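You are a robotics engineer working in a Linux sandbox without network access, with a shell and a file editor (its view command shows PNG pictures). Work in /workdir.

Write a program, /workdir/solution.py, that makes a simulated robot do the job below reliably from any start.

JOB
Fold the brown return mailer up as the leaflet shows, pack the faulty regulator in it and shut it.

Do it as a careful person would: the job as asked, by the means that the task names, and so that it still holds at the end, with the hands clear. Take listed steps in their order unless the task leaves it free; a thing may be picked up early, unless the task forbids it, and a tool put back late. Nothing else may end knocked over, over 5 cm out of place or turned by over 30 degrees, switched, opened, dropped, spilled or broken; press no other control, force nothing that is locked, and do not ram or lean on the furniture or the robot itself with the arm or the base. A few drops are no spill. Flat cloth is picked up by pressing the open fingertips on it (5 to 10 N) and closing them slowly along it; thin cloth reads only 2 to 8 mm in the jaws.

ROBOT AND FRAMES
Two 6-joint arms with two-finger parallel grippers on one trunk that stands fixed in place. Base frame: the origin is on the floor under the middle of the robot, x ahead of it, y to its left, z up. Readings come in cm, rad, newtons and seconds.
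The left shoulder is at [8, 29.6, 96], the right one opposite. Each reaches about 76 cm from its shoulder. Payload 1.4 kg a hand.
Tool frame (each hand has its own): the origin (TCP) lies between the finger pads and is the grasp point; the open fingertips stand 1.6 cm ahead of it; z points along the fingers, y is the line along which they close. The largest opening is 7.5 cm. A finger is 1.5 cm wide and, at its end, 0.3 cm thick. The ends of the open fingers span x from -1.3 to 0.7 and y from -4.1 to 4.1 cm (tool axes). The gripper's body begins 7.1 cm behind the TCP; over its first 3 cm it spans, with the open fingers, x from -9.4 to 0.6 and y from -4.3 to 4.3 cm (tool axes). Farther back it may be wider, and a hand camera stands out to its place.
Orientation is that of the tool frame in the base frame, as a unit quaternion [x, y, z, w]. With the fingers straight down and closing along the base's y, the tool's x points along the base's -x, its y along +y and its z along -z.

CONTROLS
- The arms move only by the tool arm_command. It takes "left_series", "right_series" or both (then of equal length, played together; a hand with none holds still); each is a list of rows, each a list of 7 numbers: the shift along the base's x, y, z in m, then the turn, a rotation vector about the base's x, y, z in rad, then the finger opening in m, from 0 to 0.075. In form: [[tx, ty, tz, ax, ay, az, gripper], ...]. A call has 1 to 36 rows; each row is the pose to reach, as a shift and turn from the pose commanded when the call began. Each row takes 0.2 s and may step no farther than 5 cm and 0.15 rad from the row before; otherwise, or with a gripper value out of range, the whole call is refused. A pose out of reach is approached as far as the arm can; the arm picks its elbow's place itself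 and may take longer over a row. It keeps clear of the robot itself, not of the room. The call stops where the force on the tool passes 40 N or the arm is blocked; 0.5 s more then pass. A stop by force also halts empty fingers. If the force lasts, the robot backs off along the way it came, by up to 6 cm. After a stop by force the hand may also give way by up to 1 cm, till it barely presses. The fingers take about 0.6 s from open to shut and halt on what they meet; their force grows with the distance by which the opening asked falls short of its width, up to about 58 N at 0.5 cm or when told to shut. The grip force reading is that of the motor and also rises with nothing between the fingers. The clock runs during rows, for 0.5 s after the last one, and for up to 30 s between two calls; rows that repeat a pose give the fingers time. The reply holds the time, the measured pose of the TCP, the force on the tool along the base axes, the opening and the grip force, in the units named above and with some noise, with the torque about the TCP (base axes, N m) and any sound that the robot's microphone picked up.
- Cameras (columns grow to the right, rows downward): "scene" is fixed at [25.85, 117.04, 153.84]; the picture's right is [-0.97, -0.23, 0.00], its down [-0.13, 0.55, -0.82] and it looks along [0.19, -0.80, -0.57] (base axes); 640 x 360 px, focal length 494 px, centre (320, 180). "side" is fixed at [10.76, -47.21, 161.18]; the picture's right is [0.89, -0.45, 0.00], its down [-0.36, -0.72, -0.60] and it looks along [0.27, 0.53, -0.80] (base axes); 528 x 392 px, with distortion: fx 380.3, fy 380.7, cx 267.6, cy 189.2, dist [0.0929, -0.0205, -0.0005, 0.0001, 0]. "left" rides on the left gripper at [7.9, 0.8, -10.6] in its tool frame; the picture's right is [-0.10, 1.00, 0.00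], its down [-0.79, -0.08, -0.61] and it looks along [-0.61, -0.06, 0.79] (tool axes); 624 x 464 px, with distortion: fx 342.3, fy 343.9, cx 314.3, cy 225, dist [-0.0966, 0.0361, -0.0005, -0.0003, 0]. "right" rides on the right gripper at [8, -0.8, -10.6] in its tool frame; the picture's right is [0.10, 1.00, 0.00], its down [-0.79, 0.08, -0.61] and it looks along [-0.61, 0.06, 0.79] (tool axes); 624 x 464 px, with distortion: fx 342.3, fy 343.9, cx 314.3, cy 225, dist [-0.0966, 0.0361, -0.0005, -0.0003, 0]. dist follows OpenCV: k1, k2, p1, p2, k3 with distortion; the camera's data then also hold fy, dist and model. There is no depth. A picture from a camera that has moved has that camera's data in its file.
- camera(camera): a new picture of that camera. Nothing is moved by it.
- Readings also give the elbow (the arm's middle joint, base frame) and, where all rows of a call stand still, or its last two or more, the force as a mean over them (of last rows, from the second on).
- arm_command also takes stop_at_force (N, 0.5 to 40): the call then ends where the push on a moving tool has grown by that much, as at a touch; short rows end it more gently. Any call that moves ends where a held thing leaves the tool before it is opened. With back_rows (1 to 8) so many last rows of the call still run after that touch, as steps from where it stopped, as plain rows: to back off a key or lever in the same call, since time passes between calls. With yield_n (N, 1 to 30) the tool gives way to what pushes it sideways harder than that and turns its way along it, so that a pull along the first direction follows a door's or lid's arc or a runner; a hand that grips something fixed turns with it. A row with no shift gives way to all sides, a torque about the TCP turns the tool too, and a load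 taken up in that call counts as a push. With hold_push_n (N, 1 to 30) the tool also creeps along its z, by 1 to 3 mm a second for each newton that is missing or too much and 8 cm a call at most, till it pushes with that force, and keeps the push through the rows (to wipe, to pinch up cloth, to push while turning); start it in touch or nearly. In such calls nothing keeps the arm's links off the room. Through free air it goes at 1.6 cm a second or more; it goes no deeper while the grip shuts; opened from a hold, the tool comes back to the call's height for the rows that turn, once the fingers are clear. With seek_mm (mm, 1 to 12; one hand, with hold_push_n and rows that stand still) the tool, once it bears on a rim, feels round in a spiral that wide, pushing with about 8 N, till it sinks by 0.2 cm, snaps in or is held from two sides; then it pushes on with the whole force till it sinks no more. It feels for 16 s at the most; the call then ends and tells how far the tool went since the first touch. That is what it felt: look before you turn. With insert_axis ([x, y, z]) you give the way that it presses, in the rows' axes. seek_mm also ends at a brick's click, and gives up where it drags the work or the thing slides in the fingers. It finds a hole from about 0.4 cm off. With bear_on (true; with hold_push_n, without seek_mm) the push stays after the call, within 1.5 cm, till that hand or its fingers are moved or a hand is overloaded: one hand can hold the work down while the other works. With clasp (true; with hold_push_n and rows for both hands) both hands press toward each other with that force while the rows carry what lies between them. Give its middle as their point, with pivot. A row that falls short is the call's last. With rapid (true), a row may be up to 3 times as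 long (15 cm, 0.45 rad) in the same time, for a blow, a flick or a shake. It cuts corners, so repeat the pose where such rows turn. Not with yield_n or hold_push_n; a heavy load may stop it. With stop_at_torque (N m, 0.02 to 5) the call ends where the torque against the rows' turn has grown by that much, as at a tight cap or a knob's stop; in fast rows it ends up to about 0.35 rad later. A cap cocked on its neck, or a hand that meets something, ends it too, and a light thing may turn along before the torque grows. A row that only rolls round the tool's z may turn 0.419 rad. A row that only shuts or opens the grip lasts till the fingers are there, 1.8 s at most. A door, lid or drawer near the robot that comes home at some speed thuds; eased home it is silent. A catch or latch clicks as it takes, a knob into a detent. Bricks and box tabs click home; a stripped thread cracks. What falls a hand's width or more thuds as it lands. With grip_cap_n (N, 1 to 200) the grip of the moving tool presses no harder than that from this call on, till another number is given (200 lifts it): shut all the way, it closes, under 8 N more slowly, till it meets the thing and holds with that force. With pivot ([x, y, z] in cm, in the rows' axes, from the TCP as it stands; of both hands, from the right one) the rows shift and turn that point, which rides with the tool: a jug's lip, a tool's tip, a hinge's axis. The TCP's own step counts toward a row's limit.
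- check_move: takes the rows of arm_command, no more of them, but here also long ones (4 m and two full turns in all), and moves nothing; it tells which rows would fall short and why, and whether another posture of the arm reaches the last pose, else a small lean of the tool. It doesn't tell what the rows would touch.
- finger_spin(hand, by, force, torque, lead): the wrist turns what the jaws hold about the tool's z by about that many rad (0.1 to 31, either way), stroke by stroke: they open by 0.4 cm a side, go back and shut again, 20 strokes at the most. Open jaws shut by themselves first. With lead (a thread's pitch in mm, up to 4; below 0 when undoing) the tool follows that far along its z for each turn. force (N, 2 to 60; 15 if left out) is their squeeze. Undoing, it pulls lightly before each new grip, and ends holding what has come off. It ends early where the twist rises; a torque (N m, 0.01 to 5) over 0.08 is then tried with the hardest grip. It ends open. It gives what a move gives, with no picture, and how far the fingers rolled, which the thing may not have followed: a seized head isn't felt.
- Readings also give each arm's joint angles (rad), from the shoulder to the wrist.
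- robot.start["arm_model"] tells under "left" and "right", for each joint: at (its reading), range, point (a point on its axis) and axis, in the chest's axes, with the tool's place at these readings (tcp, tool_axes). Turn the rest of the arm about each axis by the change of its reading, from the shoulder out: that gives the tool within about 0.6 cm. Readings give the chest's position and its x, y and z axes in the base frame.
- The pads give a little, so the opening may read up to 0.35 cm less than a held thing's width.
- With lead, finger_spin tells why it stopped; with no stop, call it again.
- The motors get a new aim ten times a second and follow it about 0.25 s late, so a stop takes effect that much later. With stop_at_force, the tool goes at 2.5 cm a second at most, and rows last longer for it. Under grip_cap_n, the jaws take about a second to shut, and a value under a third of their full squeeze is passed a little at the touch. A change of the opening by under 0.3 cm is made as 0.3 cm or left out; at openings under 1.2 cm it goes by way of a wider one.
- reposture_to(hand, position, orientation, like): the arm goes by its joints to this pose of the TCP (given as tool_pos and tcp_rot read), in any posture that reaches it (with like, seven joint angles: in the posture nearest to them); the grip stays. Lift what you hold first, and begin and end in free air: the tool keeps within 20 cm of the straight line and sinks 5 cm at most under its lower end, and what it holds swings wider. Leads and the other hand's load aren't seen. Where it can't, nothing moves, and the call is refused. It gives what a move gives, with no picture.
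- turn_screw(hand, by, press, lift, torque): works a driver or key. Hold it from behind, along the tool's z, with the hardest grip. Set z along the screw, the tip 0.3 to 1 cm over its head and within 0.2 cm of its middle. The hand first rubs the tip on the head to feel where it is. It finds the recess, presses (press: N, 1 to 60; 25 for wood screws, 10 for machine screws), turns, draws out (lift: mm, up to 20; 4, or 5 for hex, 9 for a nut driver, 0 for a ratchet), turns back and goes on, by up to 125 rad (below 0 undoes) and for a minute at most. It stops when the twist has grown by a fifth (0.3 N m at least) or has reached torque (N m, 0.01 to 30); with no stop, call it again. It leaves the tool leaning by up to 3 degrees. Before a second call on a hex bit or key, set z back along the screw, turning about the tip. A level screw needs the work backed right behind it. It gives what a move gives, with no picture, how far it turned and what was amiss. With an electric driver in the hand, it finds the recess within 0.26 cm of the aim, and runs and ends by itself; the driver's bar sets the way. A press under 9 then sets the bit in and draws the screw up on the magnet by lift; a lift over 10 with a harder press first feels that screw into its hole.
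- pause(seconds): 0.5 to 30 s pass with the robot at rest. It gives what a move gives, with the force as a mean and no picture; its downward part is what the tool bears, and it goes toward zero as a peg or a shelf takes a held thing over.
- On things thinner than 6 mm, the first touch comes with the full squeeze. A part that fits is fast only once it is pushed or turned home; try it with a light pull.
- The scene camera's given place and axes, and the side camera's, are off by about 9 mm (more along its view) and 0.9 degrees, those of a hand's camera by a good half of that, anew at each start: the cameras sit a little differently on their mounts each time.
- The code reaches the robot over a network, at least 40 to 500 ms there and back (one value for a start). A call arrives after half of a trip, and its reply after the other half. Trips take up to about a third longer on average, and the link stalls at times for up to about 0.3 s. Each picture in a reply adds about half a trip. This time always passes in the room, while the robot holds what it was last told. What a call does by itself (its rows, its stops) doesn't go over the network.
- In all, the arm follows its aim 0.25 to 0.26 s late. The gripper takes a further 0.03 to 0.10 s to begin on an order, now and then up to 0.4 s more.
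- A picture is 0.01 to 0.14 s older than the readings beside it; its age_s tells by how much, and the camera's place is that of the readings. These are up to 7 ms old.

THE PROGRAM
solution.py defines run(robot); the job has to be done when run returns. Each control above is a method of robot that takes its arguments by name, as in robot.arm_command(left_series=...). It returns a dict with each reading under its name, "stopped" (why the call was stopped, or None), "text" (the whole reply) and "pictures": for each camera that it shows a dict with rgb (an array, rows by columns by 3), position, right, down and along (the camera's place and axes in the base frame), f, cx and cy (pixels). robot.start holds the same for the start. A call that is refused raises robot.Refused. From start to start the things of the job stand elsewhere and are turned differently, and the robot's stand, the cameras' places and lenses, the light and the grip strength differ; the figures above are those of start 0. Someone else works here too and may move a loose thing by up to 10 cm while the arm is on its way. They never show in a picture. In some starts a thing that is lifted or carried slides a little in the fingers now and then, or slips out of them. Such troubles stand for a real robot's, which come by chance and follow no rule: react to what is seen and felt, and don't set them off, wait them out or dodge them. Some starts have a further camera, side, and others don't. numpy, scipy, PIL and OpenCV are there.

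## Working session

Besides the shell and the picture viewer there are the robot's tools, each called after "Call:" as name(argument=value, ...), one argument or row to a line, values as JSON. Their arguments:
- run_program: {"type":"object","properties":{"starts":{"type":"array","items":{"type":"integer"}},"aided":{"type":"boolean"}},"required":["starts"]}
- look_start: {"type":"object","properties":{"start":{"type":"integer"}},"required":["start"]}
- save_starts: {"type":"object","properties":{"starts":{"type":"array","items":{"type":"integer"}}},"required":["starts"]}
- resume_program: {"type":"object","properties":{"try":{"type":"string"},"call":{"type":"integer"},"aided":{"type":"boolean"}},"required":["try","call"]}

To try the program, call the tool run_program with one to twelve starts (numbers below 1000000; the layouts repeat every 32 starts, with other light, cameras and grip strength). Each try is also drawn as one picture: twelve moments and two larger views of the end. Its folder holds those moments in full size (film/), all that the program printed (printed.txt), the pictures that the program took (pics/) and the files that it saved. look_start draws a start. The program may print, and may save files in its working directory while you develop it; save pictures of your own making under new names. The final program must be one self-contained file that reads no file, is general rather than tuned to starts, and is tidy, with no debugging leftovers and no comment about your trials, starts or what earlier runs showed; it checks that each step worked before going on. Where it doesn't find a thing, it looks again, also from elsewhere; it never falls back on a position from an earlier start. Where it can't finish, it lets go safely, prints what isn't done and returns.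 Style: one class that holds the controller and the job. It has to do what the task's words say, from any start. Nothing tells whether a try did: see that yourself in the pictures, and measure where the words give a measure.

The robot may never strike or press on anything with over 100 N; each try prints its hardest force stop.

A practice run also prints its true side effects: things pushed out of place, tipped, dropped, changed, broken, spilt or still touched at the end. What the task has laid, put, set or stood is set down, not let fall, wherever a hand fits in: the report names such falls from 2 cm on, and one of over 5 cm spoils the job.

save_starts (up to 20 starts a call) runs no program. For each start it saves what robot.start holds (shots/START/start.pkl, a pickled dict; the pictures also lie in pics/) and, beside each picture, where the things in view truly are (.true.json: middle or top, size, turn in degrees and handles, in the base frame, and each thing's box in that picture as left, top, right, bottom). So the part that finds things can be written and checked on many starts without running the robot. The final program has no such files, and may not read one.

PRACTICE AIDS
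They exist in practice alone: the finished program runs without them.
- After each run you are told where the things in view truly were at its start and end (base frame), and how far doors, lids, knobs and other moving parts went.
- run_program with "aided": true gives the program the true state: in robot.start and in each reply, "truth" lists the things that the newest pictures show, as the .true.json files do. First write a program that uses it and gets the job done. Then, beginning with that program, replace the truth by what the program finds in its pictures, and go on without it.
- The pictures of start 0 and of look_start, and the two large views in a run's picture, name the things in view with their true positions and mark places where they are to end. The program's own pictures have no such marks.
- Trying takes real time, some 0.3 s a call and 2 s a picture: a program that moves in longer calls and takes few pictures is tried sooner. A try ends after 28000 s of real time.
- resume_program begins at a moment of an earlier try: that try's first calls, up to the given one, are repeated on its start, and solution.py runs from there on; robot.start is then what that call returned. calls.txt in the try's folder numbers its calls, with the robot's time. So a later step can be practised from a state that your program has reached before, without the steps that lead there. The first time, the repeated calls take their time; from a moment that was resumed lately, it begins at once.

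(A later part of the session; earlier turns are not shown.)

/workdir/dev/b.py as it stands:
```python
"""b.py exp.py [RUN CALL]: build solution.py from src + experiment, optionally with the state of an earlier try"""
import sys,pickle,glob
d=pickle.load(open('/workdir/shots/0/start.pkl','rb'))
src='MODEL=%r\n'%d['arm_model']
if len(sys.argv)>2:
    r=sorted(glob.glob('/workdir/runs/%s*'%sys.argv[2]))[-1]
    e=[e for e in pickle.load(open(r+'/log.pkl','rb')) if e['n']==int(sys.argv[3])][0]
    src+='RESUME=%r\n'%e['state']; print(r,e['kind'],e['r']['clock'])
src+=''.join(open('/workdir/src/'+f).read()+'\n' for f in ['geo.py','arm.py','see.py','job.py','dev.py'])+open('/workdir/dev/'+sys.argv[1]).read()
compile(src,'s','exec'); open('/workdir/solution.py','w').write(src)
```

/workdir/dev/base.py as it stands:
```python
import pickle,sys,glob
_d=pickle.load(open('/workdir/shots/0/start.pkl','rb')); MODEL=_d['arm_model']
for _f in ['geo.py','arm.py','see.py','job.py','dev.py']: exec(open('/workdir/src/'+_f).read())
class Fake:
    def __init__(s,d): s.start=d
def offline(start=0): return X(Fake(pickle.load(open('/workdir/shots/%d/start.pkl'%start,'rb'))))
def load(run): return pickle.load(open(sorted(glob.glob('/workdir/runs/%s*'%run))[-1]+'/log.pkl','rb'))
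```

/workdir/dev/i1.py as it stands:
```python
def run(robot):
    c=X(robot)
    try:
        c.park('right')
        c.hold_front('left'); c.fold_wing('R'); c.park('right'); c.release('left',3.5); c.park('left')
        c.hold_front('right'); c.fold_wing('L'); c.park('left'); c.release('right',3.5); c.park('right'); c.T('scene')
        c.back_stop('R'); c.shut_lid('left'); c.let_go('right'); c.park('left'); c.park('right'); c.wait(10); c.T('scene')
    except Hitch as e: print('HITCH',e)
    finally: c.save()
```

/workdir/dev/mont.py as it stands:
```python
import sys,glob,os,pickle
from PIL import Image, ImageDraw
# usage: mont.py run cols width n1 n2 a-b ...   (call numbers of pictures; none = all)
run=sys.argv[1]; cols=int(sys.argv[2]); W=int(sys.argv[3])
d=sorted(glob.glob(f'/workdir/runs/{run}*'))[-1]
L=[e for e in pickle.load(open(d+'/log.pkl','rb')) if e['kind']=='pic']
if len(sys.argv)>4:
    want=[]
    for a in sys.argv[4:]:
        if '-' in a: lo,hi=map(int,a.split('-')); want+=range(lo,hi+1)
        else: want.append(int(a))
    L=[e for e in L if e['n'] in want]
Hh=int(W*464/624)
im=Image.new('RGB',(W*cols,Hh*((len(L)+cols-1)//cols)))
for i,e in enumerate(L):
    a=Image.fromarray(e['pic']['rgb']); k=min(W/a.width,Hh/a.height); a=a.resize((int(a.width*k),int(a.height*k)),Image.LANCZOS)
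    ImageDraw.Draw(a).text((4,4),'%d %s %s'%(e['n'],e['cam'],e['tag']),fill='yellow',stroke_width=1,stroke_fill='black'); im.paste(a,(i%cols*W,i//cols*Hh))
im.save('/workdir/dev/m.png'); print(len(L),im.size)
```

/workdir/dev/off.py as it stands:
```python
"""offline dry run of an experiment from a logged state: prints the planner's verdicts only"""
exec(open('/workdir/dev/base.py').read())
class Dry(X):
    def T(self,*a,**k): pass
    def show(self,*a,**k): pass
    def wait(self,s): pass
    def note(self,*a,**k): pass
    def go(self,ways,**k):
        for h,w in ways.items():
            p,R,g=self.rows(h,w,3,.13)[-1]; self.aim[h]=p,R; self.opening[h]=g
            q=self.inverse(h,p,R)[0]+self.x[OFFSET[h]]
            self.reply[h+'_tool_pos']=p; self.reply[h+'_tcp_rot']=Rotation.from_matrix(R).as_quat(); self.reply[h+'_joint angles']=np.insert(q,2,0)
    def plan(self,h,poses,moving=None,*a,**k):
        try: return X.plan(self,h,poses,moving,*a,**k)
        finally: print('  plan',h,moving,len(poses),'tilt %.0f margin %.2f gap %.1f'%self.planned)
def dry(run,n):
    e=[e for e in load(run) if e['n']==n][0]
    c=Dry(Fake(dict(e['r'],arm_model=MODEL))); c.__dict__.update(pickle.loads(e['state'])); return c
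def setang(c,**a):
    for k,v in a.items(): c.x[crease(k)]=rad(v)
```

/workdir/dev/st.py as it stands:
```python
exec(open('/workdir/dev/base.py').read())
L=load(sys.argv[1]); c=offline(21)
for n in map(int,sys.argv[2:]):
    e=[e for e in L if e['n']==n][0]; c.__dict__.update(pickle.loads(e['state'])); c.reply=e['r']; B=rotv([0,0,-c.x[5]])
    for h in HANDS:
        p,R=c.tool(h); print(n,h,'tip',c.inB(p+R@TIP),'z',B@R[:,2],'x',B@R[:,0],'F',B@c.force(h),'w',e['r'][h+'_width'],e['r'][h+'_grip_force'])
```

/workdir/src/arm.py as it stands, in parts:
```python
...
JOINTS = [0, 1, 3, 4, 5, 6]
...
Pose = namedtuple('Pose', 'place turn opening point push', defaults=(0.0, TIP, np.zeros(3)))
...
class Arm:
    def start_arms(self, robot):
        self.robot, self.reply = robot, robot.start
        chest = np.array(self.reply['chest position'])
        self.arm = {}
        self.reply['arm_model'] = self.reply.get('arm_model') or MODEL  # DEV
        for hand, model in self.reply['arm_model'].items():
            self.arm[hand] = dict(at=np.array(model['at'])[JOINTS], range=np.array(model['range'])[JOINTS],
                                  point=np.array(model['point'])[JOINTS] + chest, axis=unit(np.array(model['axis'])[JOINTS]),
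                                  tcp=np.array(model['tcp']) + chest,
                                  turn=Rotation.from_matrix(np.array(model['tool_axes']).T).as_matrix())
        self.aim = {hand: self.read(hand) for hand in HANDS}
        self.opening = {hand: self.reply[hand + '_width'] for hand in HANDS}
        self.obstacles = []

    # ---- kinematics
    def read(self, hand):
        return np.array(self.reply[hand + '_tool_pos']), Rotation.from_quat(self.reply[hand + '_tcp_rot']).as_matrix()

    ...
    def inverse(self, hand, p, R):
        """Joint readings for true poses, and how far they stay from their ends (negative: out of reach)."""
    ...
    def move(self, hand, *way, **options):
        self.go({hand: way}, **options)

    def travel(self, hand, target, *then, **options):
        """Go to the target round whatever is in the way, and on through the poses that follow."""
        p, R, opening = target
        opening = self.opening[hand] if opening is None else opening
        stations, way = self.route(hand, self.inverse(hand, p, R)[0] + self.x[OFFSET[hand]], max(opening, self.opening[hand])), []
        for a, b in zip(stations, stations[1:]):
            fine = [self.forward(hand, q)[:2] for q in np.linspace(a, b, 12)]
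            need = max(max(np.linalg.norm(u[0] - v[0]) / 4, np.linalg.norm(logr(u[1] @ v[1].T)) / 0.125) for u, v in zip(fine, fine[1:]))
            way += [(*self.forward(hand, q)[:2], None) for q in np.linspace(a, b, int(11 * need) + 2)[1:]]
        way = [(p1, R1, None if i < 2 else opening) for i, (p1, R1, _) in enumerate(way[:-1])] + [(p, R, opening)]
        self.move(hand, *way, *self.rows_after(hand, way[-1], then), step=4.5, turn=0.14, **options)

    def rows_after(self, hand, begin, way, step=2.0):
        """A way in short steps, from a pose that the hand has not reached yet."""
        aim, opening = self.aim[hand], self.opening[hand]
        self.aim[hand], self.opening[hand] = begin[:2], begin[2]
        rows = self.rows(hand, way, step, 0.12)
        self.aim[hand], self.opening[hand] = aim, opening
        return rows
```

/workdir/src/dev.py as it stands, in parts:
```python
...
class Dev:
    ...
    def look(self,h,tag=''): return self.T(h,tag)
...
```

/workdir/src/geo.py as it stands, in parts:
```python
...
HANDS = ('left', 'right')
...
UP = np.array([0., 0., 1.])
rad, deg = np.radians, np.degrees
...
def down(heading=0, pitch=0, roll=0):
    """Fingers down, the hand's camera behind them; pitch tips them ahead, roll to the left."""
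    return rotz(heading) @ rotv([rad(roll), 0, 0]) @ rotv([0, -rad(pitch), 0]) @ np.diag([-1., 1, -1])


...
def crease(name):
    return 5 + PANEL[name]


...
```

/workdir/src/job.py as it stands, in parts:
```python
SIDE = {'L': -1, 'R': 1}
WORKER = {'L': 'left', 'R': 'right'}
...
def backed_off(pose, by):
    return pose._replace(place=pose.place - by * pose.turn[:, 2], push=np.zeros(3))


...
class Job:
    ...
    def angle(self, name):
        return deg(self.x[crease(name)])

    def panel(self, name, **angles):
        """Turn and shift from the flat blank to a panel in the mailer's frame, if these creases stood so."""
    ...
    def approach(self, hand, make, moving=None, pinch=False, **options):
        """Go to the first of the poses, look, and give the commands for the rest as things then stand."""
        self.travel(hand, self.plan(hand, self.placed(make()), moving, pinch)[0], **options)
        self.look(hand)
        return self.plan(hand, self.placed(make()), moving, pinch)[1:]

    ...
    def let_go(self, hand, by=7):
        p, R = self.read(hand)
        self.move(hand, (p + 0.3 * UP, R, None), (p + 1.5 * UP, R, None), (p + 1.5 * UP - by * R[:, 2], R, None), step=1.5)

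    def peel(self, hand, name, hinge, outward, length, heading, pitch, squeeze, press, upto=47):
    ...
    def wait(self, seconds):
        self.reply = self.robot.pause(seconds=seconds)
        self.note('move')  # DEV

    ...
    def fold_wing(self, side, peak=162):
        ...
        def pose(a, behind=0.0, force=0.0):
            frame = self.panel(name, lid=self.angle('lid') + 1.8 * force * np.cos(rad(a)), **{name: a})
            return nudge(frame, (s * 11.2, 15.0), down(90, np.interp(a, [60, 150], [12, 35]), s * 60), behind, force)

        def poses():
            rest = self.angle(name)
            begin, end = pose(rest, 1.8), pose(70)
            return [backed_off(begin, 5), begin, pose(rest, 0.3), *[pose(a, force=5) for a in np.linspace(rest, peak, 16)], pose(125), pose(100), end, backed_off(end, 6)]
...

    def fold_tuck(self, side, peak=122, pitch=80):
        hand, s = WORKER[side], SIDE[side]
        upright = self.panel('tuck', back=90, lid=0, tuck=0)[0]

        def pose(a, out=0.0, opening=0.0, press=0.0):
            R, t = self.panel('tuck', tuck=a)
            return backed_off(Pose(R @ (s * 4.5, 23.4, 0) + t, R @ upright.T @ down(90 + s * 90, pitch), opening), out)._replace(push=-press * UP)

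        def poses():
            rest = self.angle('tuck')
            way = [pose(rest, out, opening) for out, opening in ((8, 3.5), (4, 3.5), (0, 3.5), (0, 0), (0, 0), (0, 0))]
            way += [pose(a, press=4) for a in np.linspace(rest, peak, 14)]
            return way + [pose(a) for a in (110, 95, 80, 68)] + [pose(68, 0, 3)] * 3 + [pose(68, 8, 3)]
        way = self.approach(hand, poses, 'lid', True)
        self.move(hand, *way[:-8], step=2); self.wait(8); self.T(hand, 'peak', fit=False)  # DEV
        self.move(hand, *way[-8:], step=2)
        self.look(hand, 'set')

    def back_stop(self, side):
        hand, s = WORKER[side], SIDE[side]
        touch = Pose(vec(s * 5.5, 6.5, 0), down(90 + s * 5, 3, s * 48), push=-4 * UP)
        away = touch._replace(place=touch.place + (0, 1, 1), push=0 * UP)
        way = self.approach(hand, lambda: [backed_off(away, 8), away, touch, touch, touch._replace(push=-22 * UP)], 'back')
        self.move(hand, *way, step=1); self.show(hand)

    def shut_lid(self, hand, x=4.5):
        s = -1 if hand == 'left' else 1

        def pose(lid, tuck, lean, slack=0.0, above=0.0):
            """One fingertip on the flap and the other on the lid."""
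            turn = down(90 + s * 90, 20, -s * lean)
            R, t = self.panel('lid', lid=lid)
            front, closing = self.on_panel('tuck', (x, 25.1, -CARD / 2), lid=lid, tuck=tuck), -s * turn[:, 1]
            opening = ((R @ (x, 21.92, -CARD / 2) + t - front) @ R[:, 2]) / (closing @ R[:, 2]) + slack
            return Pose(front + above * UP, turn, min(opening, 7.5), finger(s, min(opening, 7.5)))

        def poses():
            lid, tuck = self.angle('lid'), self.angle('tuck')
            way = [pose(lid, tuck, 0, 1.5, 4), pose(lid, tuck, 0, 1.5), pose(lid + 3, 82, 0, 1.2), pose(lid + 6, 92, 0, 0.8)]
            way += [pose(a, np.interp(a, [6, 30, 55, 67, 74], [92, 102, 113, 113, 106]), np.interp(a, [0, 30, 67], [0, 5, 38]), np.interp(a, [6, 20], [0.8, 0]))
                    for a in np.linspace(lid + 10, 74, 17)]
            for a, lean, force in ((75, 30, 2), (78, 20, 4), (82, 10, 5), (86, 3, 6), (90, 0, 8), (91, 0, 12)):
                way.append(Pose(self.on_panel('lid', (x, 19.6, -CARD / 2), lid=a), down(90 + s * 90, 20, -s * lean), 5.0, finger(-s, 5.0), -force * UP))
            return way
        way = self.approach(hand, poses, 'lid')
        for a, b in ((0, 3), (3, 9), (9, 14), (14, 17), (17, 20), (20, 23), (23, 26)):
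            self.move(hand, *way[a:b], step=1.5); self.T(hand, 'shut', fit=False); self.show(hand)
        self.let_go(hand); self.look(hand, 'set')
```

Call:
resume_program(
  try="047_start21",
  call=188,
  aided=true,
)

```text
start 21: the program ran to its end; ended at 621 s after 58 calls; force stops 0; side effects: none; picture: runs/048_start21/film.png
truly, at the start (base frame, cm): brown return mailer middle [44.0, 16.5, 74.1], turned -2.0 degrees; faulty regulator middle [47.3, -27.8, 76.0], turned 5.0 degrees; brown return mailer inside top [44.0, 16.9, 74.3], turned -2.0 degrees; brown return mailer left front ear middle [32.3, 8.6, 74.1], turned to -0.0 degrees (shut 90.0, open 0.0); brown return mailer front wall middle [43.8, 8.2, 74.1], turned to 0.0 degrees (shut 90.0, open 0.0); brown return mailer left lid wing middle [34.3, 33.3, 74.1], turned to 0.0 degrees (shut 90.0, open 0.0); regulator tray middle [46.9, -27.8, 74.7], turned 5.0 degrees; brown return mailer left outer wall middle [32.0, 16.8, 74.1], turned to -0.0 degrees (shut 90.0, open 0.0); brown return mailer left wall top middle [29.0, 16.9, 74.1], turned to 0.0 degrees (shut 90.0, open 0.0); brown return mailer tuck flap middle [44.6, 40.7, 74.1], turned to -0.0 degrees (shut 90.0, open 0.0); brown return mailer left inner wall middle [26.1, 17.0, 74.1], turned to 0.0 degrees (shut 90.0, open 0.0); brown return mailer left back ear middle [32.8, 25.0, 74.1], turned to 0.0 degrees (shut 90.0, open 0.0); brown return mailer right front ear middle [55.2, 8.0, 74.1], turned to -0.0 degrees (shut 90.0, open 0.0); brown return mailer lid middle [44.4, 32.9, 74.1], turned to -0.0 degrees (shut 90.0, open 0.0); brown return mailer back wall middle [44.2, 24.8, 74.1], turned to -0.0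 degrees (shut 90.0, open 0.0); brown return mailer right outer wall middle [56.0, 16.2, 74.1], turned to -0.0 degrees (shut 90.0, open 0.0)
truly, at the end (base frame, cm): brown return mailer middle [39.6, 19.5, 74.1], turned -93.0 degrees; faulty regulator middle [47.3, -27.8, 76.0], turned 5.0 degrees; brown return mailer inside top [40.0, 19.5, 74.3], turned -93.0 degrees; brown return mailer left wall top middle [40.0, 28.5, 79.4], turned to 92.6 degrees (shut 90.0, open 0.0); brown return mailer left outer wall middle [40.1, 28.9, 76.8], turned to 89.5 degrees (shut 90.0, open 0.0); brown return mailer left lid wing middle [40.0, 27.6, 77.6], turned to 94.9 degrees (shut 90.0, open 0.0); brown return mailer tuck flap middle [34.2, 19.8, 77.3], turned to 90.2 degrees (shut 90.0, open 0.0); brown return mailer front wall middle [33.9, 19.8, 76.8], turned to 88.0 degrees (shut 90.0, open 0.0); brown return mailer lid middle [39.7, 19.5, 79.5], turned to 89.0 degrees (shut 90.0, open 0.0); regulator tray middle [46.9, -27.8, 74.7], turned 5.0 degrees; brown return mailer back wall middle [45.2, 19.2, 76.8], turned to 90.2 degrees (shut 90.0, open 0.0); brown return mailer right wall top middle [39.1, 10.5, 79.4], turned to 91.4 degrees (shut 90.0, open 0.0); brown return mailer right lid wing middle [39.1, 9.7, 80.4], turned to -28.8 degrees (shut 90.0, open 0.0); brown return mailer right inner wall middle [39.1, 10.9, 76.8], turned to 87.8 degrees (shut 90.0, open 0.0); brown return mailer right outer wall middle [39.1, 10.2, 76.8], turned to 89.4 degrees (shut 90.0, open 0.0)
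truly, parts that move: brown return mailer left front ear turns from 90 (shut) to 0 (open) degrees: -0 at the start, -0 to 90 on the way, 89.5 at the end; brown return mailer front wall turns from 90 (shut) to 0 (open) degrees: 0 at the start, 0 to 91.5 on the way, 88 at the end; brown return mailer left lid wing turns from 90 (shut) to 0 (open) degrees: 0 at the start, 0 to 159.1 on the way, 94.9 at the end; brown return mailer left outer wall turns from 90 (shut) to 0 (open) degrees: -0 at the start, -0 to 90.5 on the way, 89.5 at the end; brown return mailer left wall top turns from 90 (shut) to 0 (open) degrees: 0 at the start, 0 to 94.3 on the way, 92.6 at the end; brown return mailer tuck flap turns from 90 (shut) to 0 (open) degrees: -0 at the start, -0 to 112.9 on the way, 90.2 at the end; brown return mailer left inner wall turns from 90 (shut) to 0 (open) degrees: 0 at the start, 0 to 86.6 on the way, 86.6 at the end; brown return mailer left back ear turns from 90 (shut) to 0 (open) degrees: 0 at the start, 0 to 89.5 on the way, 89.5 at the end
   plan left front tilt 16 margin 0.55 gap 0.0 10 11
#191  l (44.8 18.6 -88)  n69 0.2
   plan left front tilt 20 margin 0.51 gap 0.8 10 11
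#192 front left tip [-3.73 -6.26  1.27] F [-0.27 -2.29 16.9 ] w 0.22
#194  r (44.3 18.6 -88)  n65 0.1
#196 mid r (44.2 18.5 -89) front 91 
#199 peak r (44.3 18.6 -88) lid -4 wingR -2 
#201 set r (44.3 18.6 -88) wingR 2 n44 0.1
#206  r (44.3 18.4 -88) lid -1 n75 0.3
#207 front right tip [ 3.93 -6.17  1.3 ] F [-3.12  2.69 16.5 ] w 0.22
#209  l (43.8 18.5 -88)  n81 0.4
#211 mid l (43.7 18.5 -88) lid 4 wingL 66 
#214 peak l (43.7 18.5 -88) back 88 lid -4 wingL 159 
#216 set l (43.7 18.5 -88) wingL 95 n48 0.2
#220  s (43.7 18.5 -88) lid -1 
#222  r (43.7 18.5 -88)  n44 0.1
#223  right tip [ 6.03  6.08 -0.7 ] F [ 4.36  1.53 20.6 ] w 0.0
#225  l (43.7 18.5 -88)  n46 0.2
#227 shut l (43.7 18.5 -88) back 90 lid 6 tuck 102 
#227  left tip [ 4.47  2.98 15.64] F [1.92 5.43 4.2 ] w 4.15
#229 shut l (43.7 18.5 -88) lid 30 tuck 108 topL 93 
#229  left tip [ 4.55 -0.67 12.98] F [0.8  2.57 4.7 ] w 3.48
#231 shut l (43.9 18.5 -88) lid 56 tuck 106 topR 87 innerR 92 wingR -11 
#231  left tip [ 4.61 -2.92  9.89] F [1.35 1.15 4.1 ] w 3.5
#233 shut l (43.9 18.5 -88) lid 70 tuck 104 topR 90 innerR 90 wingR -18 
#233  left tip [ 4.69 -3.66  7.98] F [0.74 0.87 1.9 ] w 3.5
#235 shut l (44.0 18.5 -88) lid 72 tuck 113 
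#235  left tip [ 4.77 -3.32  6.98] F [-0.95 -5.07 12.3 ] w 4.06
#237 shut l (42.5 18.4 -90 t2) front 87 lid 83 tuck 95 wingR -25 
#237  left tip [ 4.74 -3.32  6.19] F [ 0.2 -0.1  9.3] w 5.04
#239 shut l (42.5 18.4 -90) lid 90 tuck 90 topR 91 innerR 88 wingR -31 
#239  left tip [ 4.51 -3.44  5.32] F [-1.3 -2.2 23.7] w 5.0
#241 set l (39.6 19.5 -93) wingR -29 n54 0.3
#246  s (39.6 19.5 -93)
```

```bash
cd /workdir
python3 dev/mont.py 048 4 400 194 196 199 209 211 214 239 241; python3 dev/st.py 048 194 196 199 209 211 214; cat runs/048_start21/calls.txt | sed -n 192,200p | cut -c1-200
```

```text
8 (1600, 594)
194 left tip [-3.68 -5.79  1.28] z [ 0.68 -0.02 -0.73] x [-0.73 -0.01 -0.68] F [ 1.25 -1.64 16.  ] w 0.22 56.2
194 right tip [15.67  6.95 11.33] z [-0.86  0.2  -0.47] x [-0.17 -0.98 -0.11] F [ 2.05 -7.37  1.5 ] w 0.0 42.5
196 left tip [-3.61 -5.77  1.29] z [ 0.68 -0.01 -0.73] x [-0.73 -0.01 -0.68] F [ 0.69 -0.71 15.  ] w 0.22 55.6
196 right tip [9.95 1.49 8.51] z [-0.88  0.14 -0.46] x [-0.13 -0.99 -0.07] F [-1.31  4.63 -2.9 ] w 0.0 42.0
199 left tip [-3.55 -5.81  1.3 ] z [ 0.68 -0.02 -0.73] x [-0.73 -0.01 -0.68] F [-0.02 -0.7  14.8 ] w 0.22 55.9
199 right tip [6.03 4.84 9.81] z [-0.72  0.59 -0.37] x [-0.51 -0.81 -0.3 ] F [ 1.73 -2.25  0.6 ] w 0.0 42.3
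209 left tip [-15.31   7.49  11.47] z [ 0.81  0.19 -0.55] x [ 0.15 -0.98 -0.12] F [ 4.11 -8.15  1.  ] w 0.0 41.1
209 right tip [ 4.01 -5.67  1.29] z [-0.41 -0.04 -0.91] x [ 0.91 -0.01 -0.41] F [-2.18  0.68 16.2 ] w 0.22 56.0
211 left tip [-10.09   2.38   8.54] z [ 0.86  0.17 -0.49] x [ 0.15 -0.99 -0.08] F [-7.05  6.39 -3.  ] w 0.0 41.2
211 right tip [ 3.99 -5.68  1.29] z [-0.41 -0.04 -0.91] x [ 0.91 -0.01 -0.41] F [ 4.74 -4.19 14.5 ] w 0.22 55.9
214 left tip [-5.62  4.55  9.32] z [ 0.72  0.56 -0.41] x [ 0.47 -0.83 -0.29] F [-0.71 -2.67  0.5 ] w 0.0 40.9
214 right tip [ 3.98 -5.66  1.29] z [-0.41 -0.04 -0.91] x [ 0.91 -0.01 -0.41] F [ 2.23 -1.69 14.9 ] w 0.22 56.2
192 490.3 s arm_command
193 494.8 s arm_command
194 494.9 s camera
195 497.9 s arm_command
196 498.0 s camera
197 500.7 s arm_command
198 511.3 s pause
199 511.4 s camera
200 513.7 s arm_command
```

View /workdir/dev/m.png

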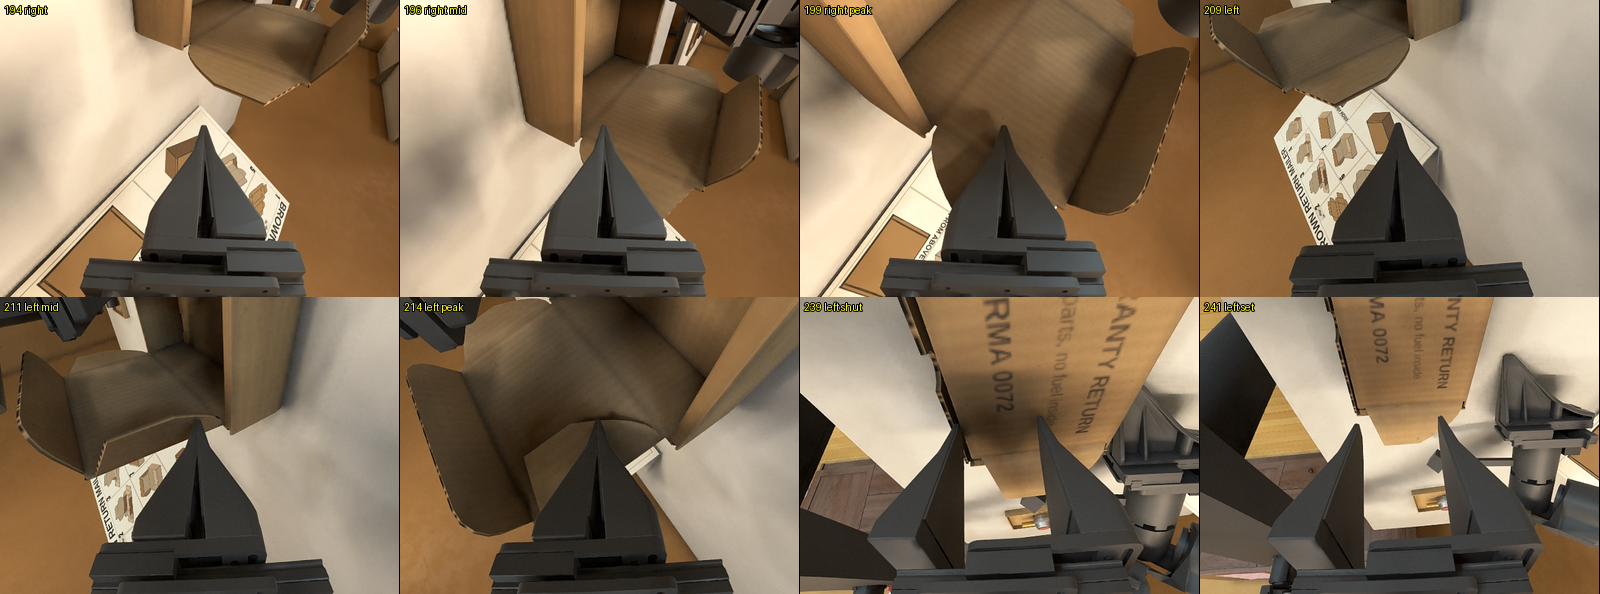

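```bash
cd /workdir; cat > dev/trail.py <<'E'
exec(open('/workdir/dev/base.py').read())
c=offline(21); c.x[:]=0
rows={}
for run in sys.argv[1:]:
    L=load(run); prev={}
    for e in L:
        st=pickle.loads(e['state']); r=e['r']
        for h in HANDS:
            q=np.array(r[h+'_joint angles'])[JOINTS]
            if e['kind']=='move' and h in prev and np.abs(q-prev[h]).max()>.05 and not r['stopped']:
                c.reply=r
                a=c.inverse(h,*st['aim'][h])[0]; b=c.inverse(h,*c.read(h))[0]
                if st['aim'][h][0][2]>82: rows.setdefault((run,h),[]).append((e['n'],deg(a-b),deg(q-prev[h]),st['aim'][h][0]-c.read(h)[0],q))
            prev[h]=q
for k,v in rows.items():
    print(k)
    for n,err,dq,dp,q in v[:int(14)]: print('  ',n,err.round(1),dq.round(),dp.round(1))
E
python3 dev/trail.py 048 013
```

```text
('048', 'left')
   190 [-0.7  0.7 -1.8  1.2 -1.8 -0.7] [ 38.  14.  11. -16. -38. -78.] [ 0.7 -0.1  0.6]
   203 [-0.6  0.2 -2.   1.9 -1.1 -0.7] [ -9.  -6.  -6.  21.   2. -13.] [0.6 0.2 0.7]
   204 [ 0.8 -0.6 -0.7 -0.3  0.6  1.4] [-27. -23.  -9.  10.  39.  93.] [ 0.6 -0.   0.6]
   208 [ 0.1 -0.2 -1.3 -0.5 -0.7  2.1] [ 14.  62. -57.  21. -54. -13.] [0.7 0.  0.8]
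   210 [ 0.3 -1.5  0.7 -1.  -1.   3.3] [  3. -12.  34. -22.  -4.   4.] [ 0.3 -0.4  1.1]
   212 [ 0.4 -0.8  0.1 -2.9  1.9  2.3] [  5. -19.  43. -78.   4.  49.] [1.  0.2 0.7]
   215 [-0.  -1.5  0.9 -2.2 -0.   2.7] [-12.  16. -45.  89.  -4. -57.] [0.4 0.1 0.5]
   217 [ 0.6 -0.4 -0.8 -0.7  0.5  1.2] [-11. -47.  26.  -9.  58.  18.] [0.7 0.2 0.6]
   224 [-0.6  1.7 -3.7  1.8 -1.6 -0.4] [ 54.  37. -55.  22. -19. -60.] [ 0.5 -0.1  0.5]
   226 [-0.7  0.5 -1.9  0.2 -0.9 -0.3] [  3.  -4.  21. -15.   3.   3.] [0.9 0.  0.6]
   228 [-0.8  0.2 -0.9  0.3 -1.   0. ] [  3. -12.  25. -19.   3.   3.] [0.4 0.1 0.3]
   230 [-1.3 -0.4 -0.6  0.1 -1.6 -0.8] [  6. -12.  29. -33.  10.   3.] [0.6 0.2 0.5]
   232 [-1.4 -0.8 -0.3  0.  -1.5 -1. ] [  4.  -1.  14. -22.   7.   0.] [0.6 0.2 0.6]
   234 [-1.4 -0.6 -0.5  2.8 -3.  -0.2] [  2.   3.   7. -17.   5.  -1.] [-0.3  0.2 -0.3]
('048', 'right')
   193 [ 0.3 -0.1 -2.5  3.2  1.3 -0. ] [ 59.  50. -28. -52. -43.  57.] [0.4 0.2 0.7]
   195 [ 0.4 -0.7 -2.3  3.6  1.8 -0.5] [  8.  -1.  11. -15.   3.   8.] [0.6 0.4 0.8]
   197 [ 0.5 -0.6 -1.9  3.4  2.1 -0. ] [  9.  -3.  11. -27.  31.  12.] [0.5 0.3 0.5]
   200 [ 0.4 -0.9 -2.   3.9  1.4 -0.6] [-13.  -8.   1.  25. -30. -14.] [0.3 0.2 0.8]
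   202 [ 1.9 -0.7 -0.7  0.7  2.1  1.3] [-63. -39.   4.  70.  39. -62.] [0.3 0.4 0.6]
   205 [ 0.1  0.6 -1.4 -0.4  1.   0.1] [ 90.  61. -72.   7. -12. -27.] [0.5 0.4 0.2]
   218 [-0.1 -0.3 -1.  -0.2  0.2  0.1] [ -2. -11.   6.   8.  -1.  -3.] [0.5 0.4 0.7]
   219 [ 1.6 -0.6 -0.6  0.3  1.9  1.8] [-88. -53.  52.   2.  13.  30.] [0.4 0.2 0.6]
   244 [ 1.8 -0.5 -0.8  0.5  2.1  1.5] [-63. -66.  46.  39.  46. -44.] [0.4 0.3 0.6]
('013', 'left')
   2 [-0.   0.3 -0.3 -0.1  0.  -0.3] [-11.  19.   3. -21.   0. -10.] [ 0.2  0.  -0.1]
   4 [ 0.1 -0.2 -0.1  0.1 -0.1 -0.3] [-12. -11.  31. -38.  -8. -41.] [ 0.1 -0.1  0.2]
   6 [ 0.  -0.3 -0.3  0.1  0.4 -0.4] [20. -2.  4. -6.  8. -3.] [0.3 0.  0.3]
   8 [-0.1 -0.5  0.7 -0.1 -0.1  0.2] [-37. -12.  -7.  32.  -2.  14.] [-0.3 -0.  -0. ]
('013', 'right')
   9 [-0.2  0.2 -0.4 -0.1  0.3 -0.3] [ 68.  32. -17. -35.  -1.  28.] [ 0.4 -0.1  0. ]
   11 [ 0.1  0.1 -0.1 -0.5  0.5  0.5] [ -6.   0.  10. -12.   3.  35.] [ 0.2  0.1 -0. ]
   13 [ 0.1 -0.  -0.   0.3 -0.1 -0.2] [  8.   5.  -7.  -4. -16. -59.] [-0.1  0.   0. ]
   15 [-0.  -0.7  0.4  0.4  0.5  0.2] [-24. -34.  28.  24.  16.  42.] [-0.3 -0.2  0.2]
```

```bash
cd /workdir; cat > /tmp/t.py <<'E'
exec(open('/workdir/dev/base.py').read())
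c=offline(21); c.x[:]=0
for run,lo,hi in (('012',0,17),('020',17,25),('030',25,46),('036',46,80),('039',63,117),('040',117,141),('041',117,141),('045',141,172),('046',172,179),('047',179,188)):
    L=load(run); o=[]
    for e in L:
        if not lo<e['n']<=hi or e['kind']!='move': continue
        st=pickle.loads(e['state']); r=e['r']; c.reply=r
        if r['stopped'] or 'out of reach' in r['text']: o.append('%d STOP %s'%(e['n'],(r['stopped'] or 'reach')[:25]))
        for h in HANDS:
            if st['aim'][h][0][2]>88 and (h,tuple(st['aim'][h][0])) not in o:
                o.append((h,tuple(st['aim'][h][0]))); o.append('%d%s %s'%(e['n'],h[0],(st['aim'][h][0]-c.read(h)[0]).round(1)))
    print(run,' '.join(x for x in o if isinstance(x,str)))
E
python3 /tmp/t.py
```

```text
012 2l [-0.   0.1 -0.2] 2r [ 0.  0. -0.] 10l [0.1 0.1 0.1] 17r [-0.2 -0.1  0. ]
020 18r [-0.2 -0.  -0. ]
030 26r [0.1 0.  0. ]
036 58r [-0.1 -0.1 -0. ]
039 64r [-0.1 -0.1 -0. ] 80l [-0.2  0.  -0.1]
040 118r [-0.2 -0.2 -0.1]
041 131r [-0.3 -0.1 -0.2]
045 168 STOP stopped in row 36 (left h 172 STOP stopped in row 29 (left h
046 173r [0.2 0.3 0.7] 174r [0.3 0.5 0.6]
047 180l [0.5 0.  0.7] 180r [0.3 0.4 0.5] 181l [ 0.6 -0.1  0.6] 182r [0.6 0.3 0.5] 187r [0.4 0.4 0.8]
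```

```bash
cd /workdir
python3 - <<'E'
s=open('src/arm.py').read()
s=s.replace("        self.obstacles = []\n","        self.obstacles, self.adrift = [], set(HANDS)\n")
s=s.replace("""self.reply[hand + '_width']
            self.note""","""self.reply[hand + '_width']
                    self.adrift.add(hand)
            self.note""")
s=s.replace("""        self.move(hand, *way, *self.rows_after(hand, way[-1], then), step=4.5, turn=0.14, **options)
""","""        self.move(hand, *way, step=4.5, turn=0.14, **options)
        if hand in self.adrift:
            self.reply = self.robot.reposture_to(hand=hand, position=p.tolist(), orientation=Rotation.from_matrix(R).as_quat().tolist(),
                                                 like=self.reply[hand + '_joint angles'])
            self.adrift.remove(hand)
            self.note('move'); print('   resync', hand, p - self.read(hand)[0])  # DEV
""")
s=s.replace('''    def travel(self, hand, target, *then, **options):
        """Go to the target round whatever is in the way, and on through the poses that follow."""''','''    def travel(self, hand, target, **options):
        """Go to the target round whatever is in the way. After a stop, the commanded pose is named anew there."""''')
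open('src/arm.py','w').write(s)
s=open('src/job.py').read()
s=s.replace("(s * 11.2, 15.0)","(s * 11.1, 15.3)")
s=s.replace("        self.let_go(hand); self.look(hand, 'set')","""        p, R = self.read(hand)
        for up in (0.3, 1.5, 5):
            self.move(hand, (p + up * UP, R, None)); self.T(hand, 'up', fit=False); self.show(hand)""")
open('src/job.py','w').write(s)
s=open('dev/off.py').read()
s=s.replace("    def wait(self,s): pass\n","    def wait(self,s): pass\n    adrift=property(lambda s:set(),lambda s,v:None)\n")
open('dev/off.py','w').write(s)
E
sed -i "s/c.park('right')$/c.park('right'); c.park('left')/" dev/i1.py; head -5 dev/i1.py; python3 dev/b.py i1.py 047 188
```

```text
def run(robot):
    c=X(robot)
    try:
        c.park('right'); c.park('left')
        c.hold_front('left'); c.fold_wing('R'); c.park('right'); c.release('left',3.5); c.park('left')
/workdir/runs/047_start21 pic 475.0
```

Call:
resume_program(
  try="047_start21",
  call=188,
  aided=true,
)

```text
start 21: the program ran to its end; ended at 623 s after 65 calls; force stops 0; side effects: none; picture: runs/049_start21/film.png
truly, at the start (base frame, cm): brown return mailer middle [44.0, 16.5, 74.1], turned -2.0 degrees; faulty regulator middle [47.3, -27.8, 76.0], turned 5.0 degrees; brown return mailer inside top [44.0, 16.9, 74.3], turned -2.0 degrees; brown return mailer left front ear middle [32.3, 8.6, 74.1], turned to -0.0 degrees (shut 90.0, open 0.0); brown return mailer front wall middle [43.8, 8.2, 74.1], turned to 0.0 degrees (shut 90.0, open 0.0); brown return mailer left lid wing middle [34.3, 33.3, 74.1], turned to 0.0 degrees (shut 90.0, open 0.0); regulator tray middle [46.9, -27.8, 74.7], turned 5.0 degrees; brown return mailer left outer wall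 middle [32.0, 16.8, 74.1], turned to -0.0 degrees (shut 90.0, open 0.0); brown return mailer left wall top middle [29.0, 16.9, 74.1], turned to 0.0 degrees (shut 90.0, open 0.0); brown return mailer tuck flap middle [44.6, 40.7, 74.1], turned to -0.0 degrees (shut 90.0, open 0.0); brown return mailer left inner wall middle [26.1, 17.0, 74.1], turned to 0.0 degrees (shut 90.0, open 0.0); brown return mailer left back ear middle [32.8, 25.0, 74.1], turned to 0.0 degrees (shut 90.0, open 0.0); brown return mailer right front ear middle [55.2, 8.0, 74.1], turned to -0.0 degrees (shut 90.0, open 0.0); brown return mailer lid middle [44.4, 32.9, 74.1], turned to -0.0 degrees (shut 90.0, open 0.0); brown return mailer back wall middle [44.2, 24.8, 74.1], turned to -0.0 degrees (shut 90.0, open 0.0); brown return mailer right outer wall middle [56.0, 16.2, 74.1], turned to -0.0 degrees (shut 90.0, open 0.0)
truly, at the end (base frame, cm): brown return mailer middle [42.9, 18.4, 74.2], turned -89.0 degrees; faulty regulator middle [47.3, -27.8, 76.0], turned 5.0 degrees; brown return mailer inside top [43.3, 18.4, 74.3], turned -89.0 degrees; brown return mailer left lid wing middle [44.1, 28.5, 83.1], turned to -5.3 degrees (shut 90.0, open 0.0); brown return mailer left wall top middle [42.8, 27.4, 79.4], turned to 94.9 degrees (shut 90.0, open 0.0); brown return mailer left outer wall middle [42.8, 27.7, 76.8], turned to 89.5 degrees (shut 90.0, open 0.0); brown return mailer tuck flap middle [38.1, 18.3, 85.0], turned to 73.9 degrees (shut 90.0, open 0.0); regulator tray middle [46.9, -27.8, 74.7], turned 5.0 degrees; brown return mailer lid middle [44.2, 18.4, 82.9], turned to 49.9 degrees (shut 90.0, open 0.0); brown return mailer front wall middle [37.2, 18.3, 76.8],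 turned to 89.3 degrees (shut 90.0, open 0.0); brown return mailer back wall middle [48.5, 18.5, 76.8], turned to 91.1 degrees (shut 90.0, open 0.0); brown return mailer right wall top middle [43.0, 9.4, 79.4], turned to 95.0 degrees (shut 90.0, open 0.0); brown return mailer right lid wing middle [44.3, 8.3, 83.1], turned to -3.1 degrees (shut 90.0, open 0.0); brown return mailer right inner wall middle [43.0, 9.7, 76.8], turned to 85.4 degrees (shut 90.0, open 0.0); brown return mailer right outer wall middle [43.0, 9.0, 76.8], turned to 89.5 degrees (shut 90.0, open 0.0)
truly, parts that move: brown return mailer left front ear turns from 90 (shut) to 0 (open) degrees: -0 at the start, -0 to 89.5 on the way, 89.5 at the end; brown return mailer front wall turns from 90 (shut) to 0 (open) degrees: 0 at the start, 0 to 91.4 on the way, 89.3 at the end; brown return mailer left lid wing turns from 90 (shut) to 0 (open) degrees: 0 at the start, -25.2 to 36 on the way, -5.3 at the end; brown return mailer left outer wall turns from 90 (shut) to 0 (open) degrees: -0 at the start, -0 to 89.5 on the way, 89.5 at the end; brown return mailer left wall top turns from 90 (shut) to 0 (open) degrees: 0 at the start, 0 to 95 on the way, 94.9 at the end; brown return mailer tuck flap turns from 90 (shut) to 0 (open) degrees: -0 at the start, -0 to 131.1 on the way, 73.9 at the end; brown return mailer left inner wall turns from 90 (shut) to 0 (open) degrees: 0 at the start, 0 to 86.6 on the way, 84.3 at the end; brown return mailer left back ear turns from 90 (shut) to 0 (open) degrees: 0 at the start, 0 to 89.5 on the way, 89.5 at the end
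   resync right [-0.04  0.03  0.14]
   resync left [0.11 0.03 0.12]
   plan left front tilt 16 margin 0.55 gap 0.0 10 11
#194  l (44.8 18.6 -88)  n63 0.2
   plan left front tilt 20 margin 0.50 gap 0.8 10 11
#195 front left tip [-3.65 -5.69  1.93] F [ 0.24  1.39 15.1 ] w 0.23
#197  r (44.9 18.6 -88)  n58 0.1
#199 mid r (44.7 18.5 -89 t1) front 91 lid 9 wingR 36 
#202 peak r (44.9 18.9 -87) wingR 49 
#204 set r (44.4 18.4 -90) wingR 26 n53 0.3
#209  r (44.5 18.5 -89) lid 3 n63 0.3
#210 front right tip [ 3.74 -5.71  1.78] F [-0.39  0.8  13.9 ] w 0.22
#212  l (44.6 18.4 -90)  n49 0.4
#214 mid l (44.3 18.6 -88 t1) lid 16 topL 93 wingL 23 
#217 peak l (44.2 18.3 -89) wingL 36 
#219 set l (43.8 18.8 -87) wingL 18 n19 0.0
#223  s (44.5 18.4 -84) lid 4 tuck 62 
   plan right back tilt 22 margin 0.18 gap -0.5 2 5
#225  r (44.5 18.4 -84)  n45 0.1
   plan right back tilt 22 margin 0.17 gap -0.5 2 5
#226  right tip [ 5.87  6.56 -0.56] F [ 3.79  1.48 20.4 ] w 0.0
#228  l (44.2 18.6 -84)  n52 0.2
#230 shut l (44.2 18.6 -84) lid 12 tuck 94 
#230  left tip [ 4.43  2.33 15.66] F [1.74 7.67 3.8 ] w 4.34
#232 shut l (44.2 18.6 -84) lid 28 tuck 113 topR 87 innerR 93 wingR 23 
#232  left tip [ 4.63 -0.47 12.95] F [0.61 3.26 6.3 ] w 3.49
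#234 shut l (44.3 18.6 -84) lid 42 tuck 128 wingL 12 topR 95 innerR 86 wingR 14 
#234  left tip [ 4.85 -1.46 10.65] F [0.01 1.1  5.9 ] w 3.49
#236 shut l (44.3 18.6 -84) lid 51 tuck 131 wingL 3 wingR 5 
#236  left tip [ 4.94 -1.97  9.39] F [-0.58 -0.75  7.3 ] w 3.5
#238 shut l (44.3 18.6 -84) lid 62 tuck 128 topL 95 wingL -6 wingR -5 
#238  left tip [ 4.92 -2.41  7.74] F [ 0.08 -1.21  7.7 ] w 3.86
#240 shut l (43.6 18.5 -86) lid 79 tuck 99 wingL -19 wingR -19 
#240  left tip [ 4.78 -3.81  6.43] F [-0.85 -2.15  4.3 ] w 4.82
#242 shut l (43.6 18.5 -86) front 89 lid 89 tuck 91 innerL 84 wingL -25 wingR -25 
#242  left tip [ 4.66 -4.19  5.51] F [-2.18 -2.55 24.8 ] w 5.12
#244 up l (43.6 18.5 -86)  
#244  left tip [ 4.83 -3.96  5.86] F [1.73 3.19 0.9 ] w 5.12
#246 up l (43.5 18.5 -86) lid 80 tuck 98 wingL -20 wingR -20 
#246  left tip [ 4.79 -3.83  6.96] F [-0.61 -0.06 -3.  ] w 5.12
#248 up l (42.9 18.4 -89) lid 53 tuck 76 wingL -5 wingR -3 
#248  left tip [ 4.88 -3.15 10.5 ] F [-0.7   0.11 -1.9 ] w 5.12
#253  s (42.9 18.4 -89) lid 50 tuck 74
```

```bash
cd /workdir
python3 - <<'E'
s=open('src/job.py').read()
a=s.index('    def fold_tuck'); b=s.index('    def back_stop')
s=s[:a]+'''    def turn_flap(self, side, name, point, pitch, peak, stay=0, press=0):
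        """Pinch one of the lid's flaps from the side and turn it about its crease."""
        hand, s = WORKER[side], SIDE[side]
        grip = self.panel(name, back=90, lid=0, **{name: 0})[0].T @ down(90 + s * 90, pitch)

        def pose(a, out=0.0, opening=0.0, force=0.0):
            R, t = self.panel(name, **{name: a})
            return backed_off(Pose(R @ (s * point[0], point[1], 0) + t, R @ grip, opening), out)._replace(push=-force * UP)

        def poses():
            rest, sprung = self.angle(name), 0.55 * peak
            way = [pose(rest, out, opening) for out, opening in ((8, 3.5), (4, 3.5), (0, 3.5), (0, 0), (0, 0), (0, 0))]
            way += [pose(a, force=press) for a in np.linspace(rest, peak, 14)]
            return way + [pose(a) for a in np.linspace(peak, sprung, 5)[1:]] + [pose(sprung, 0, 3)] * 3 + [pose(sprung, 6, 3)]
        way = self.approach(hand, poses, 'lid', True)
        self.move(hand, *way[:-8], step=2)
        if stay:
            self.wait(stay)
        self.T(hand, 'peak', fit=False)  # DEV
        self.move(hand, *way[-8:], step=2)
        self.look(hand, 'set')

    def fold_tuck(self, side):
        self.turn_flap(side, 'tuck', (4.5, 23.4), 80, 122, 8, 4)

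    def start_wing(self, side):
        self.turn_flap(side, 'wing' + side, (10.0, 16.6), 60, 72)

'''+s[b:]
s=s.replace("(s * 11.1, 15.3)","(s * 11.2, 15.3)").replace("1.8 * force * np.cos(rad(a))","1.0 * force * np.cos(rad(a))")
s=s.replace("begin, end = pose(rest, 1.8), pose(70)","begin, end = pose(rest, 1.5), pose(75)")
open('src/job.py','w').write(s)
E
sed -i "s/c.fold_wing('R')/c.start_wing('R'); c.fold_wing('R')/; s/c.fold_wing('L')/c.start_wing('L'); c.fold_wing('L')/" dev/i1.py; python3 dev/b.py i1.py 047 188
```

```text
/workdir/runs/047_start21 pic 475.0
```

Call:
resume_program(
  try="047_start21",
  call=188,
  aided=true,
)

```text
start 21: the program ran to its end; ended at 551 s after 28 calls; force stops 0; side effects: rp mailer front is still touched; picture: runs/050_start21/film.png
truly, at the start (base frame, cm): brown return mailer middle [44.0, 16.5, 74.1], turned -2.0 degrees; faulty regulator middle [47.3, -27.8, 76.0], turned 5.0 degrees; brown return mailer inside top [44.0, 16.9, 74.3], turned -2.0 degrees; brown return mailer left front ear middle [32.3, 8.6, 74.1], turned to -0.0 degrees (shut 90.0, open 0.0); brown return mailer front wall middle [43.8, 8.2, 74.1], turned to 0.0 degrees (shut 90.0, open 0.0); brown return mailer left lid wing middle [34.3, 33.3, 74.1], turned to 0.0 degrees (shut 90.0, open 0.0); regulator tray middle [46.9, -27.8, 74.7], turned 5.0 degrees; brown return mailer left outer wall middle [32.0, 16.8, 74.1], turned to -0.0 degrees (shut 90.0, open 0.0); brown return mailer left wall top middle [29.0, 16.9, 74.1], turned to 0.0 degrees (shut 90.0, open 0.0); brown return mailer tuck flap middle [44.6, 40.7, 74.1], turned to -0.0 degrees (shut 90.0, open 0.0); brown return mailer left inner wall middle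 [26.1, 17.0, 74.1], turned to 0.0 degrees (shut 90.0, open 0.0); brown return mailer left back ear middle [32.8, 25.0, 74.1], turned to 0.0 degrees (shut 90.0, open 0.0); brown return mailer right front ear middle [55.2, 8.0, 74.1], turned to -0.0 degrees (shut 90.0, open 0.0); brown return mailer lid middle [44.4, 32.9, 74.1], turned to -0.0 degrees (shut 90.0, open 0.0); brown return mailer back wall middle [44.2, 24.8, 74.1], turned to -0.0 degrees (shut 90.0, open 0.0); brown return mailer right outer wall middle [56.0, 16.2, 74.1], turned to -0.0 degrees (shut 90.0, open 0.0)
truly, at the end (base frame, cm): brown return mailer middle [45.0, 18.8, 74.2], turned -87.0 degrees; faulty regulator middle [47.3, -27.8, 76.0], turned 5.0 degrees; brown return mailer inside top [45.4, 18.8, 74.3], turned -87.0 degrees; brown return mailer front wall middle [39.4, 18.5, 76.8], turned to 90.8 degrees (shut 90.0, open 0.0); brown return mailer right front ear middle [42.4, 9.6, 76.6], turned to 89.5 degrees (shut 90.0, open 0.0); brown return mailer right inner wall middle [45.5, 10.2, 77.0], turned to 99.2 degrees (shut 90.0, open 0.0); brown return mailer right wall top middle [45.6, 9.8, 79.5], turned to 79.9 degrees (shut 90.0, open 0.0); brown return mailer right outer wall middle [45.6, 9.4, 76.8], turned to 89.6 degrees (shut 90.0, open 0.0); brown return mailer right back ear middle [48.8, 10.0, 76.7], turned to 89.5 degrees (shut 90.0, open 0.0); brown return mailer back wall middle [50.7, 19.1, 76.8], turned to 89.3 degrees (shut 90.0, open 0.0); brown return mailer right lid wing middle [49.5, 10.5, 85.1], turned to 79.2 degrees (shut 90.0, open 0.0); brown return mailer left front ear middle [41.4, 27.6, 76.6], turned to 89.5 degrees (shut 90.0, open 0.0); brown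 return mailer left inner wall middle [44.5, 27.4, 76.8], turned to 86.4 degrees (shut 90.0, open 0.0); brown return mailer lid middle [50.9, 19.1, 85.0], turned to -1.2 degrees (shut 90.0, open 0.0); brown return mailer left wall top middle [44.5, 27.8, 79.4], turned to 92.8 degrees (shut 90.0, open 0.0); brown return mailer left outer wall middle [44.5, 28.1, 76.8], turned to 89.5 degrees (shut 90.0, open 0.0)
truly, parts that move: brown return mailer left front ear turns from 90 (shut) to 0 (open) degrees: -0 at the start, -0 to 89.5 on the way, 89.5 at the end; brown return mailer front wall turns from 90 (shut) to 0 (open) degrees: 0 at the start, 0 to 91 on the way, 90.8 at the end; brown return mailer left lid wing turns from 90 (shut) to 0 (open) degrees: 0 at the start, 0 to 0.2 on the way, 0.2 at the end; brown return mailer left outer wall turns from 90 (shut) to 0 (open) degrees: -0 at the start, -0 to 89.5 on the way, 89.5 at the end; brown return mailer left wall top turns from 90 (shut) to 0 (open) degrees: 0 at the start, 0 to 92.9 on the way, 92.8 at the end; brown return mailer tuck flap turns from 90 (shut) to 0 (open) degrees: -0 at the start, -0 to 65.1 on the way, 65 at the end; brown return mailer left inner wall turns from 90 (shut) to 0 (open) degrees: 0 at the start, 0 to 86.4 on the way, 86.4 at the end; brown return mailer left back ear turns from 90 (shut) to 0 (open) degrees: 0 at the start, 0 to 89.5 on the way, 89.5 at the end
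   resync right [0.   0.01 0.  ]
   resync left [0.1  0.04 0.11]
   plan left front tilt 16 margin 0.55 gap 0.0 10 11
#194  l (44.8 18.6 -88)  n66 0.2
   plan left front tilt 20 margin 0.50 gap 0.8 10 11
#195 front left tip [-3.68 -5.67  1.92] F [-0.17 -2.2  16.6 ] w 0.23
#197  r (44.9 18.6 -88) front 91 n59 0.1
#199 peak r (44.9 18.7 -88) wingR 72 
#201 set r (45.0 18.7 -88) wingR 34 n65 0.2
#203  r (45.0 18.7 -88)  n65 0.1
#205 mid r (45.0 18.7 -88) lid -1 wingR 75 
#208 peak r (45.2 18.8 -86) lid -7 wingR 134 
#210 set r (45.2 18.8 -86) wingR 79 n34 0.0
#215  r (45.2 18.8 -86) lid -1 n92 0.2
#216 front right tip [ 3.78 -5.78  1.88] F [-0.58  1.94 15.9 ] w 0.22
HITCH out of reach
```

```bash
cd /workdir; python3 dev/mont.py 050 4 400 199 203 205 208; python3 dev/st.py 050 205 208 | grep right
```

```text
4 (1600, 297)
205 right tip [8.85 1.64 9.26] z [-0.84  0.25 -0.49] x [-0.22 -0.97 -0.12] F [-0.82  6.44 -3.3 ] w 0.0 42.3
208 right tip [ 6.24  4.48 10.04] z [-0.68  0.62 -0.4 ] x [-0.53 -0.79 -0.31] F [ 3.7  -4.47  1.6 ] w 0.0 42.7
```

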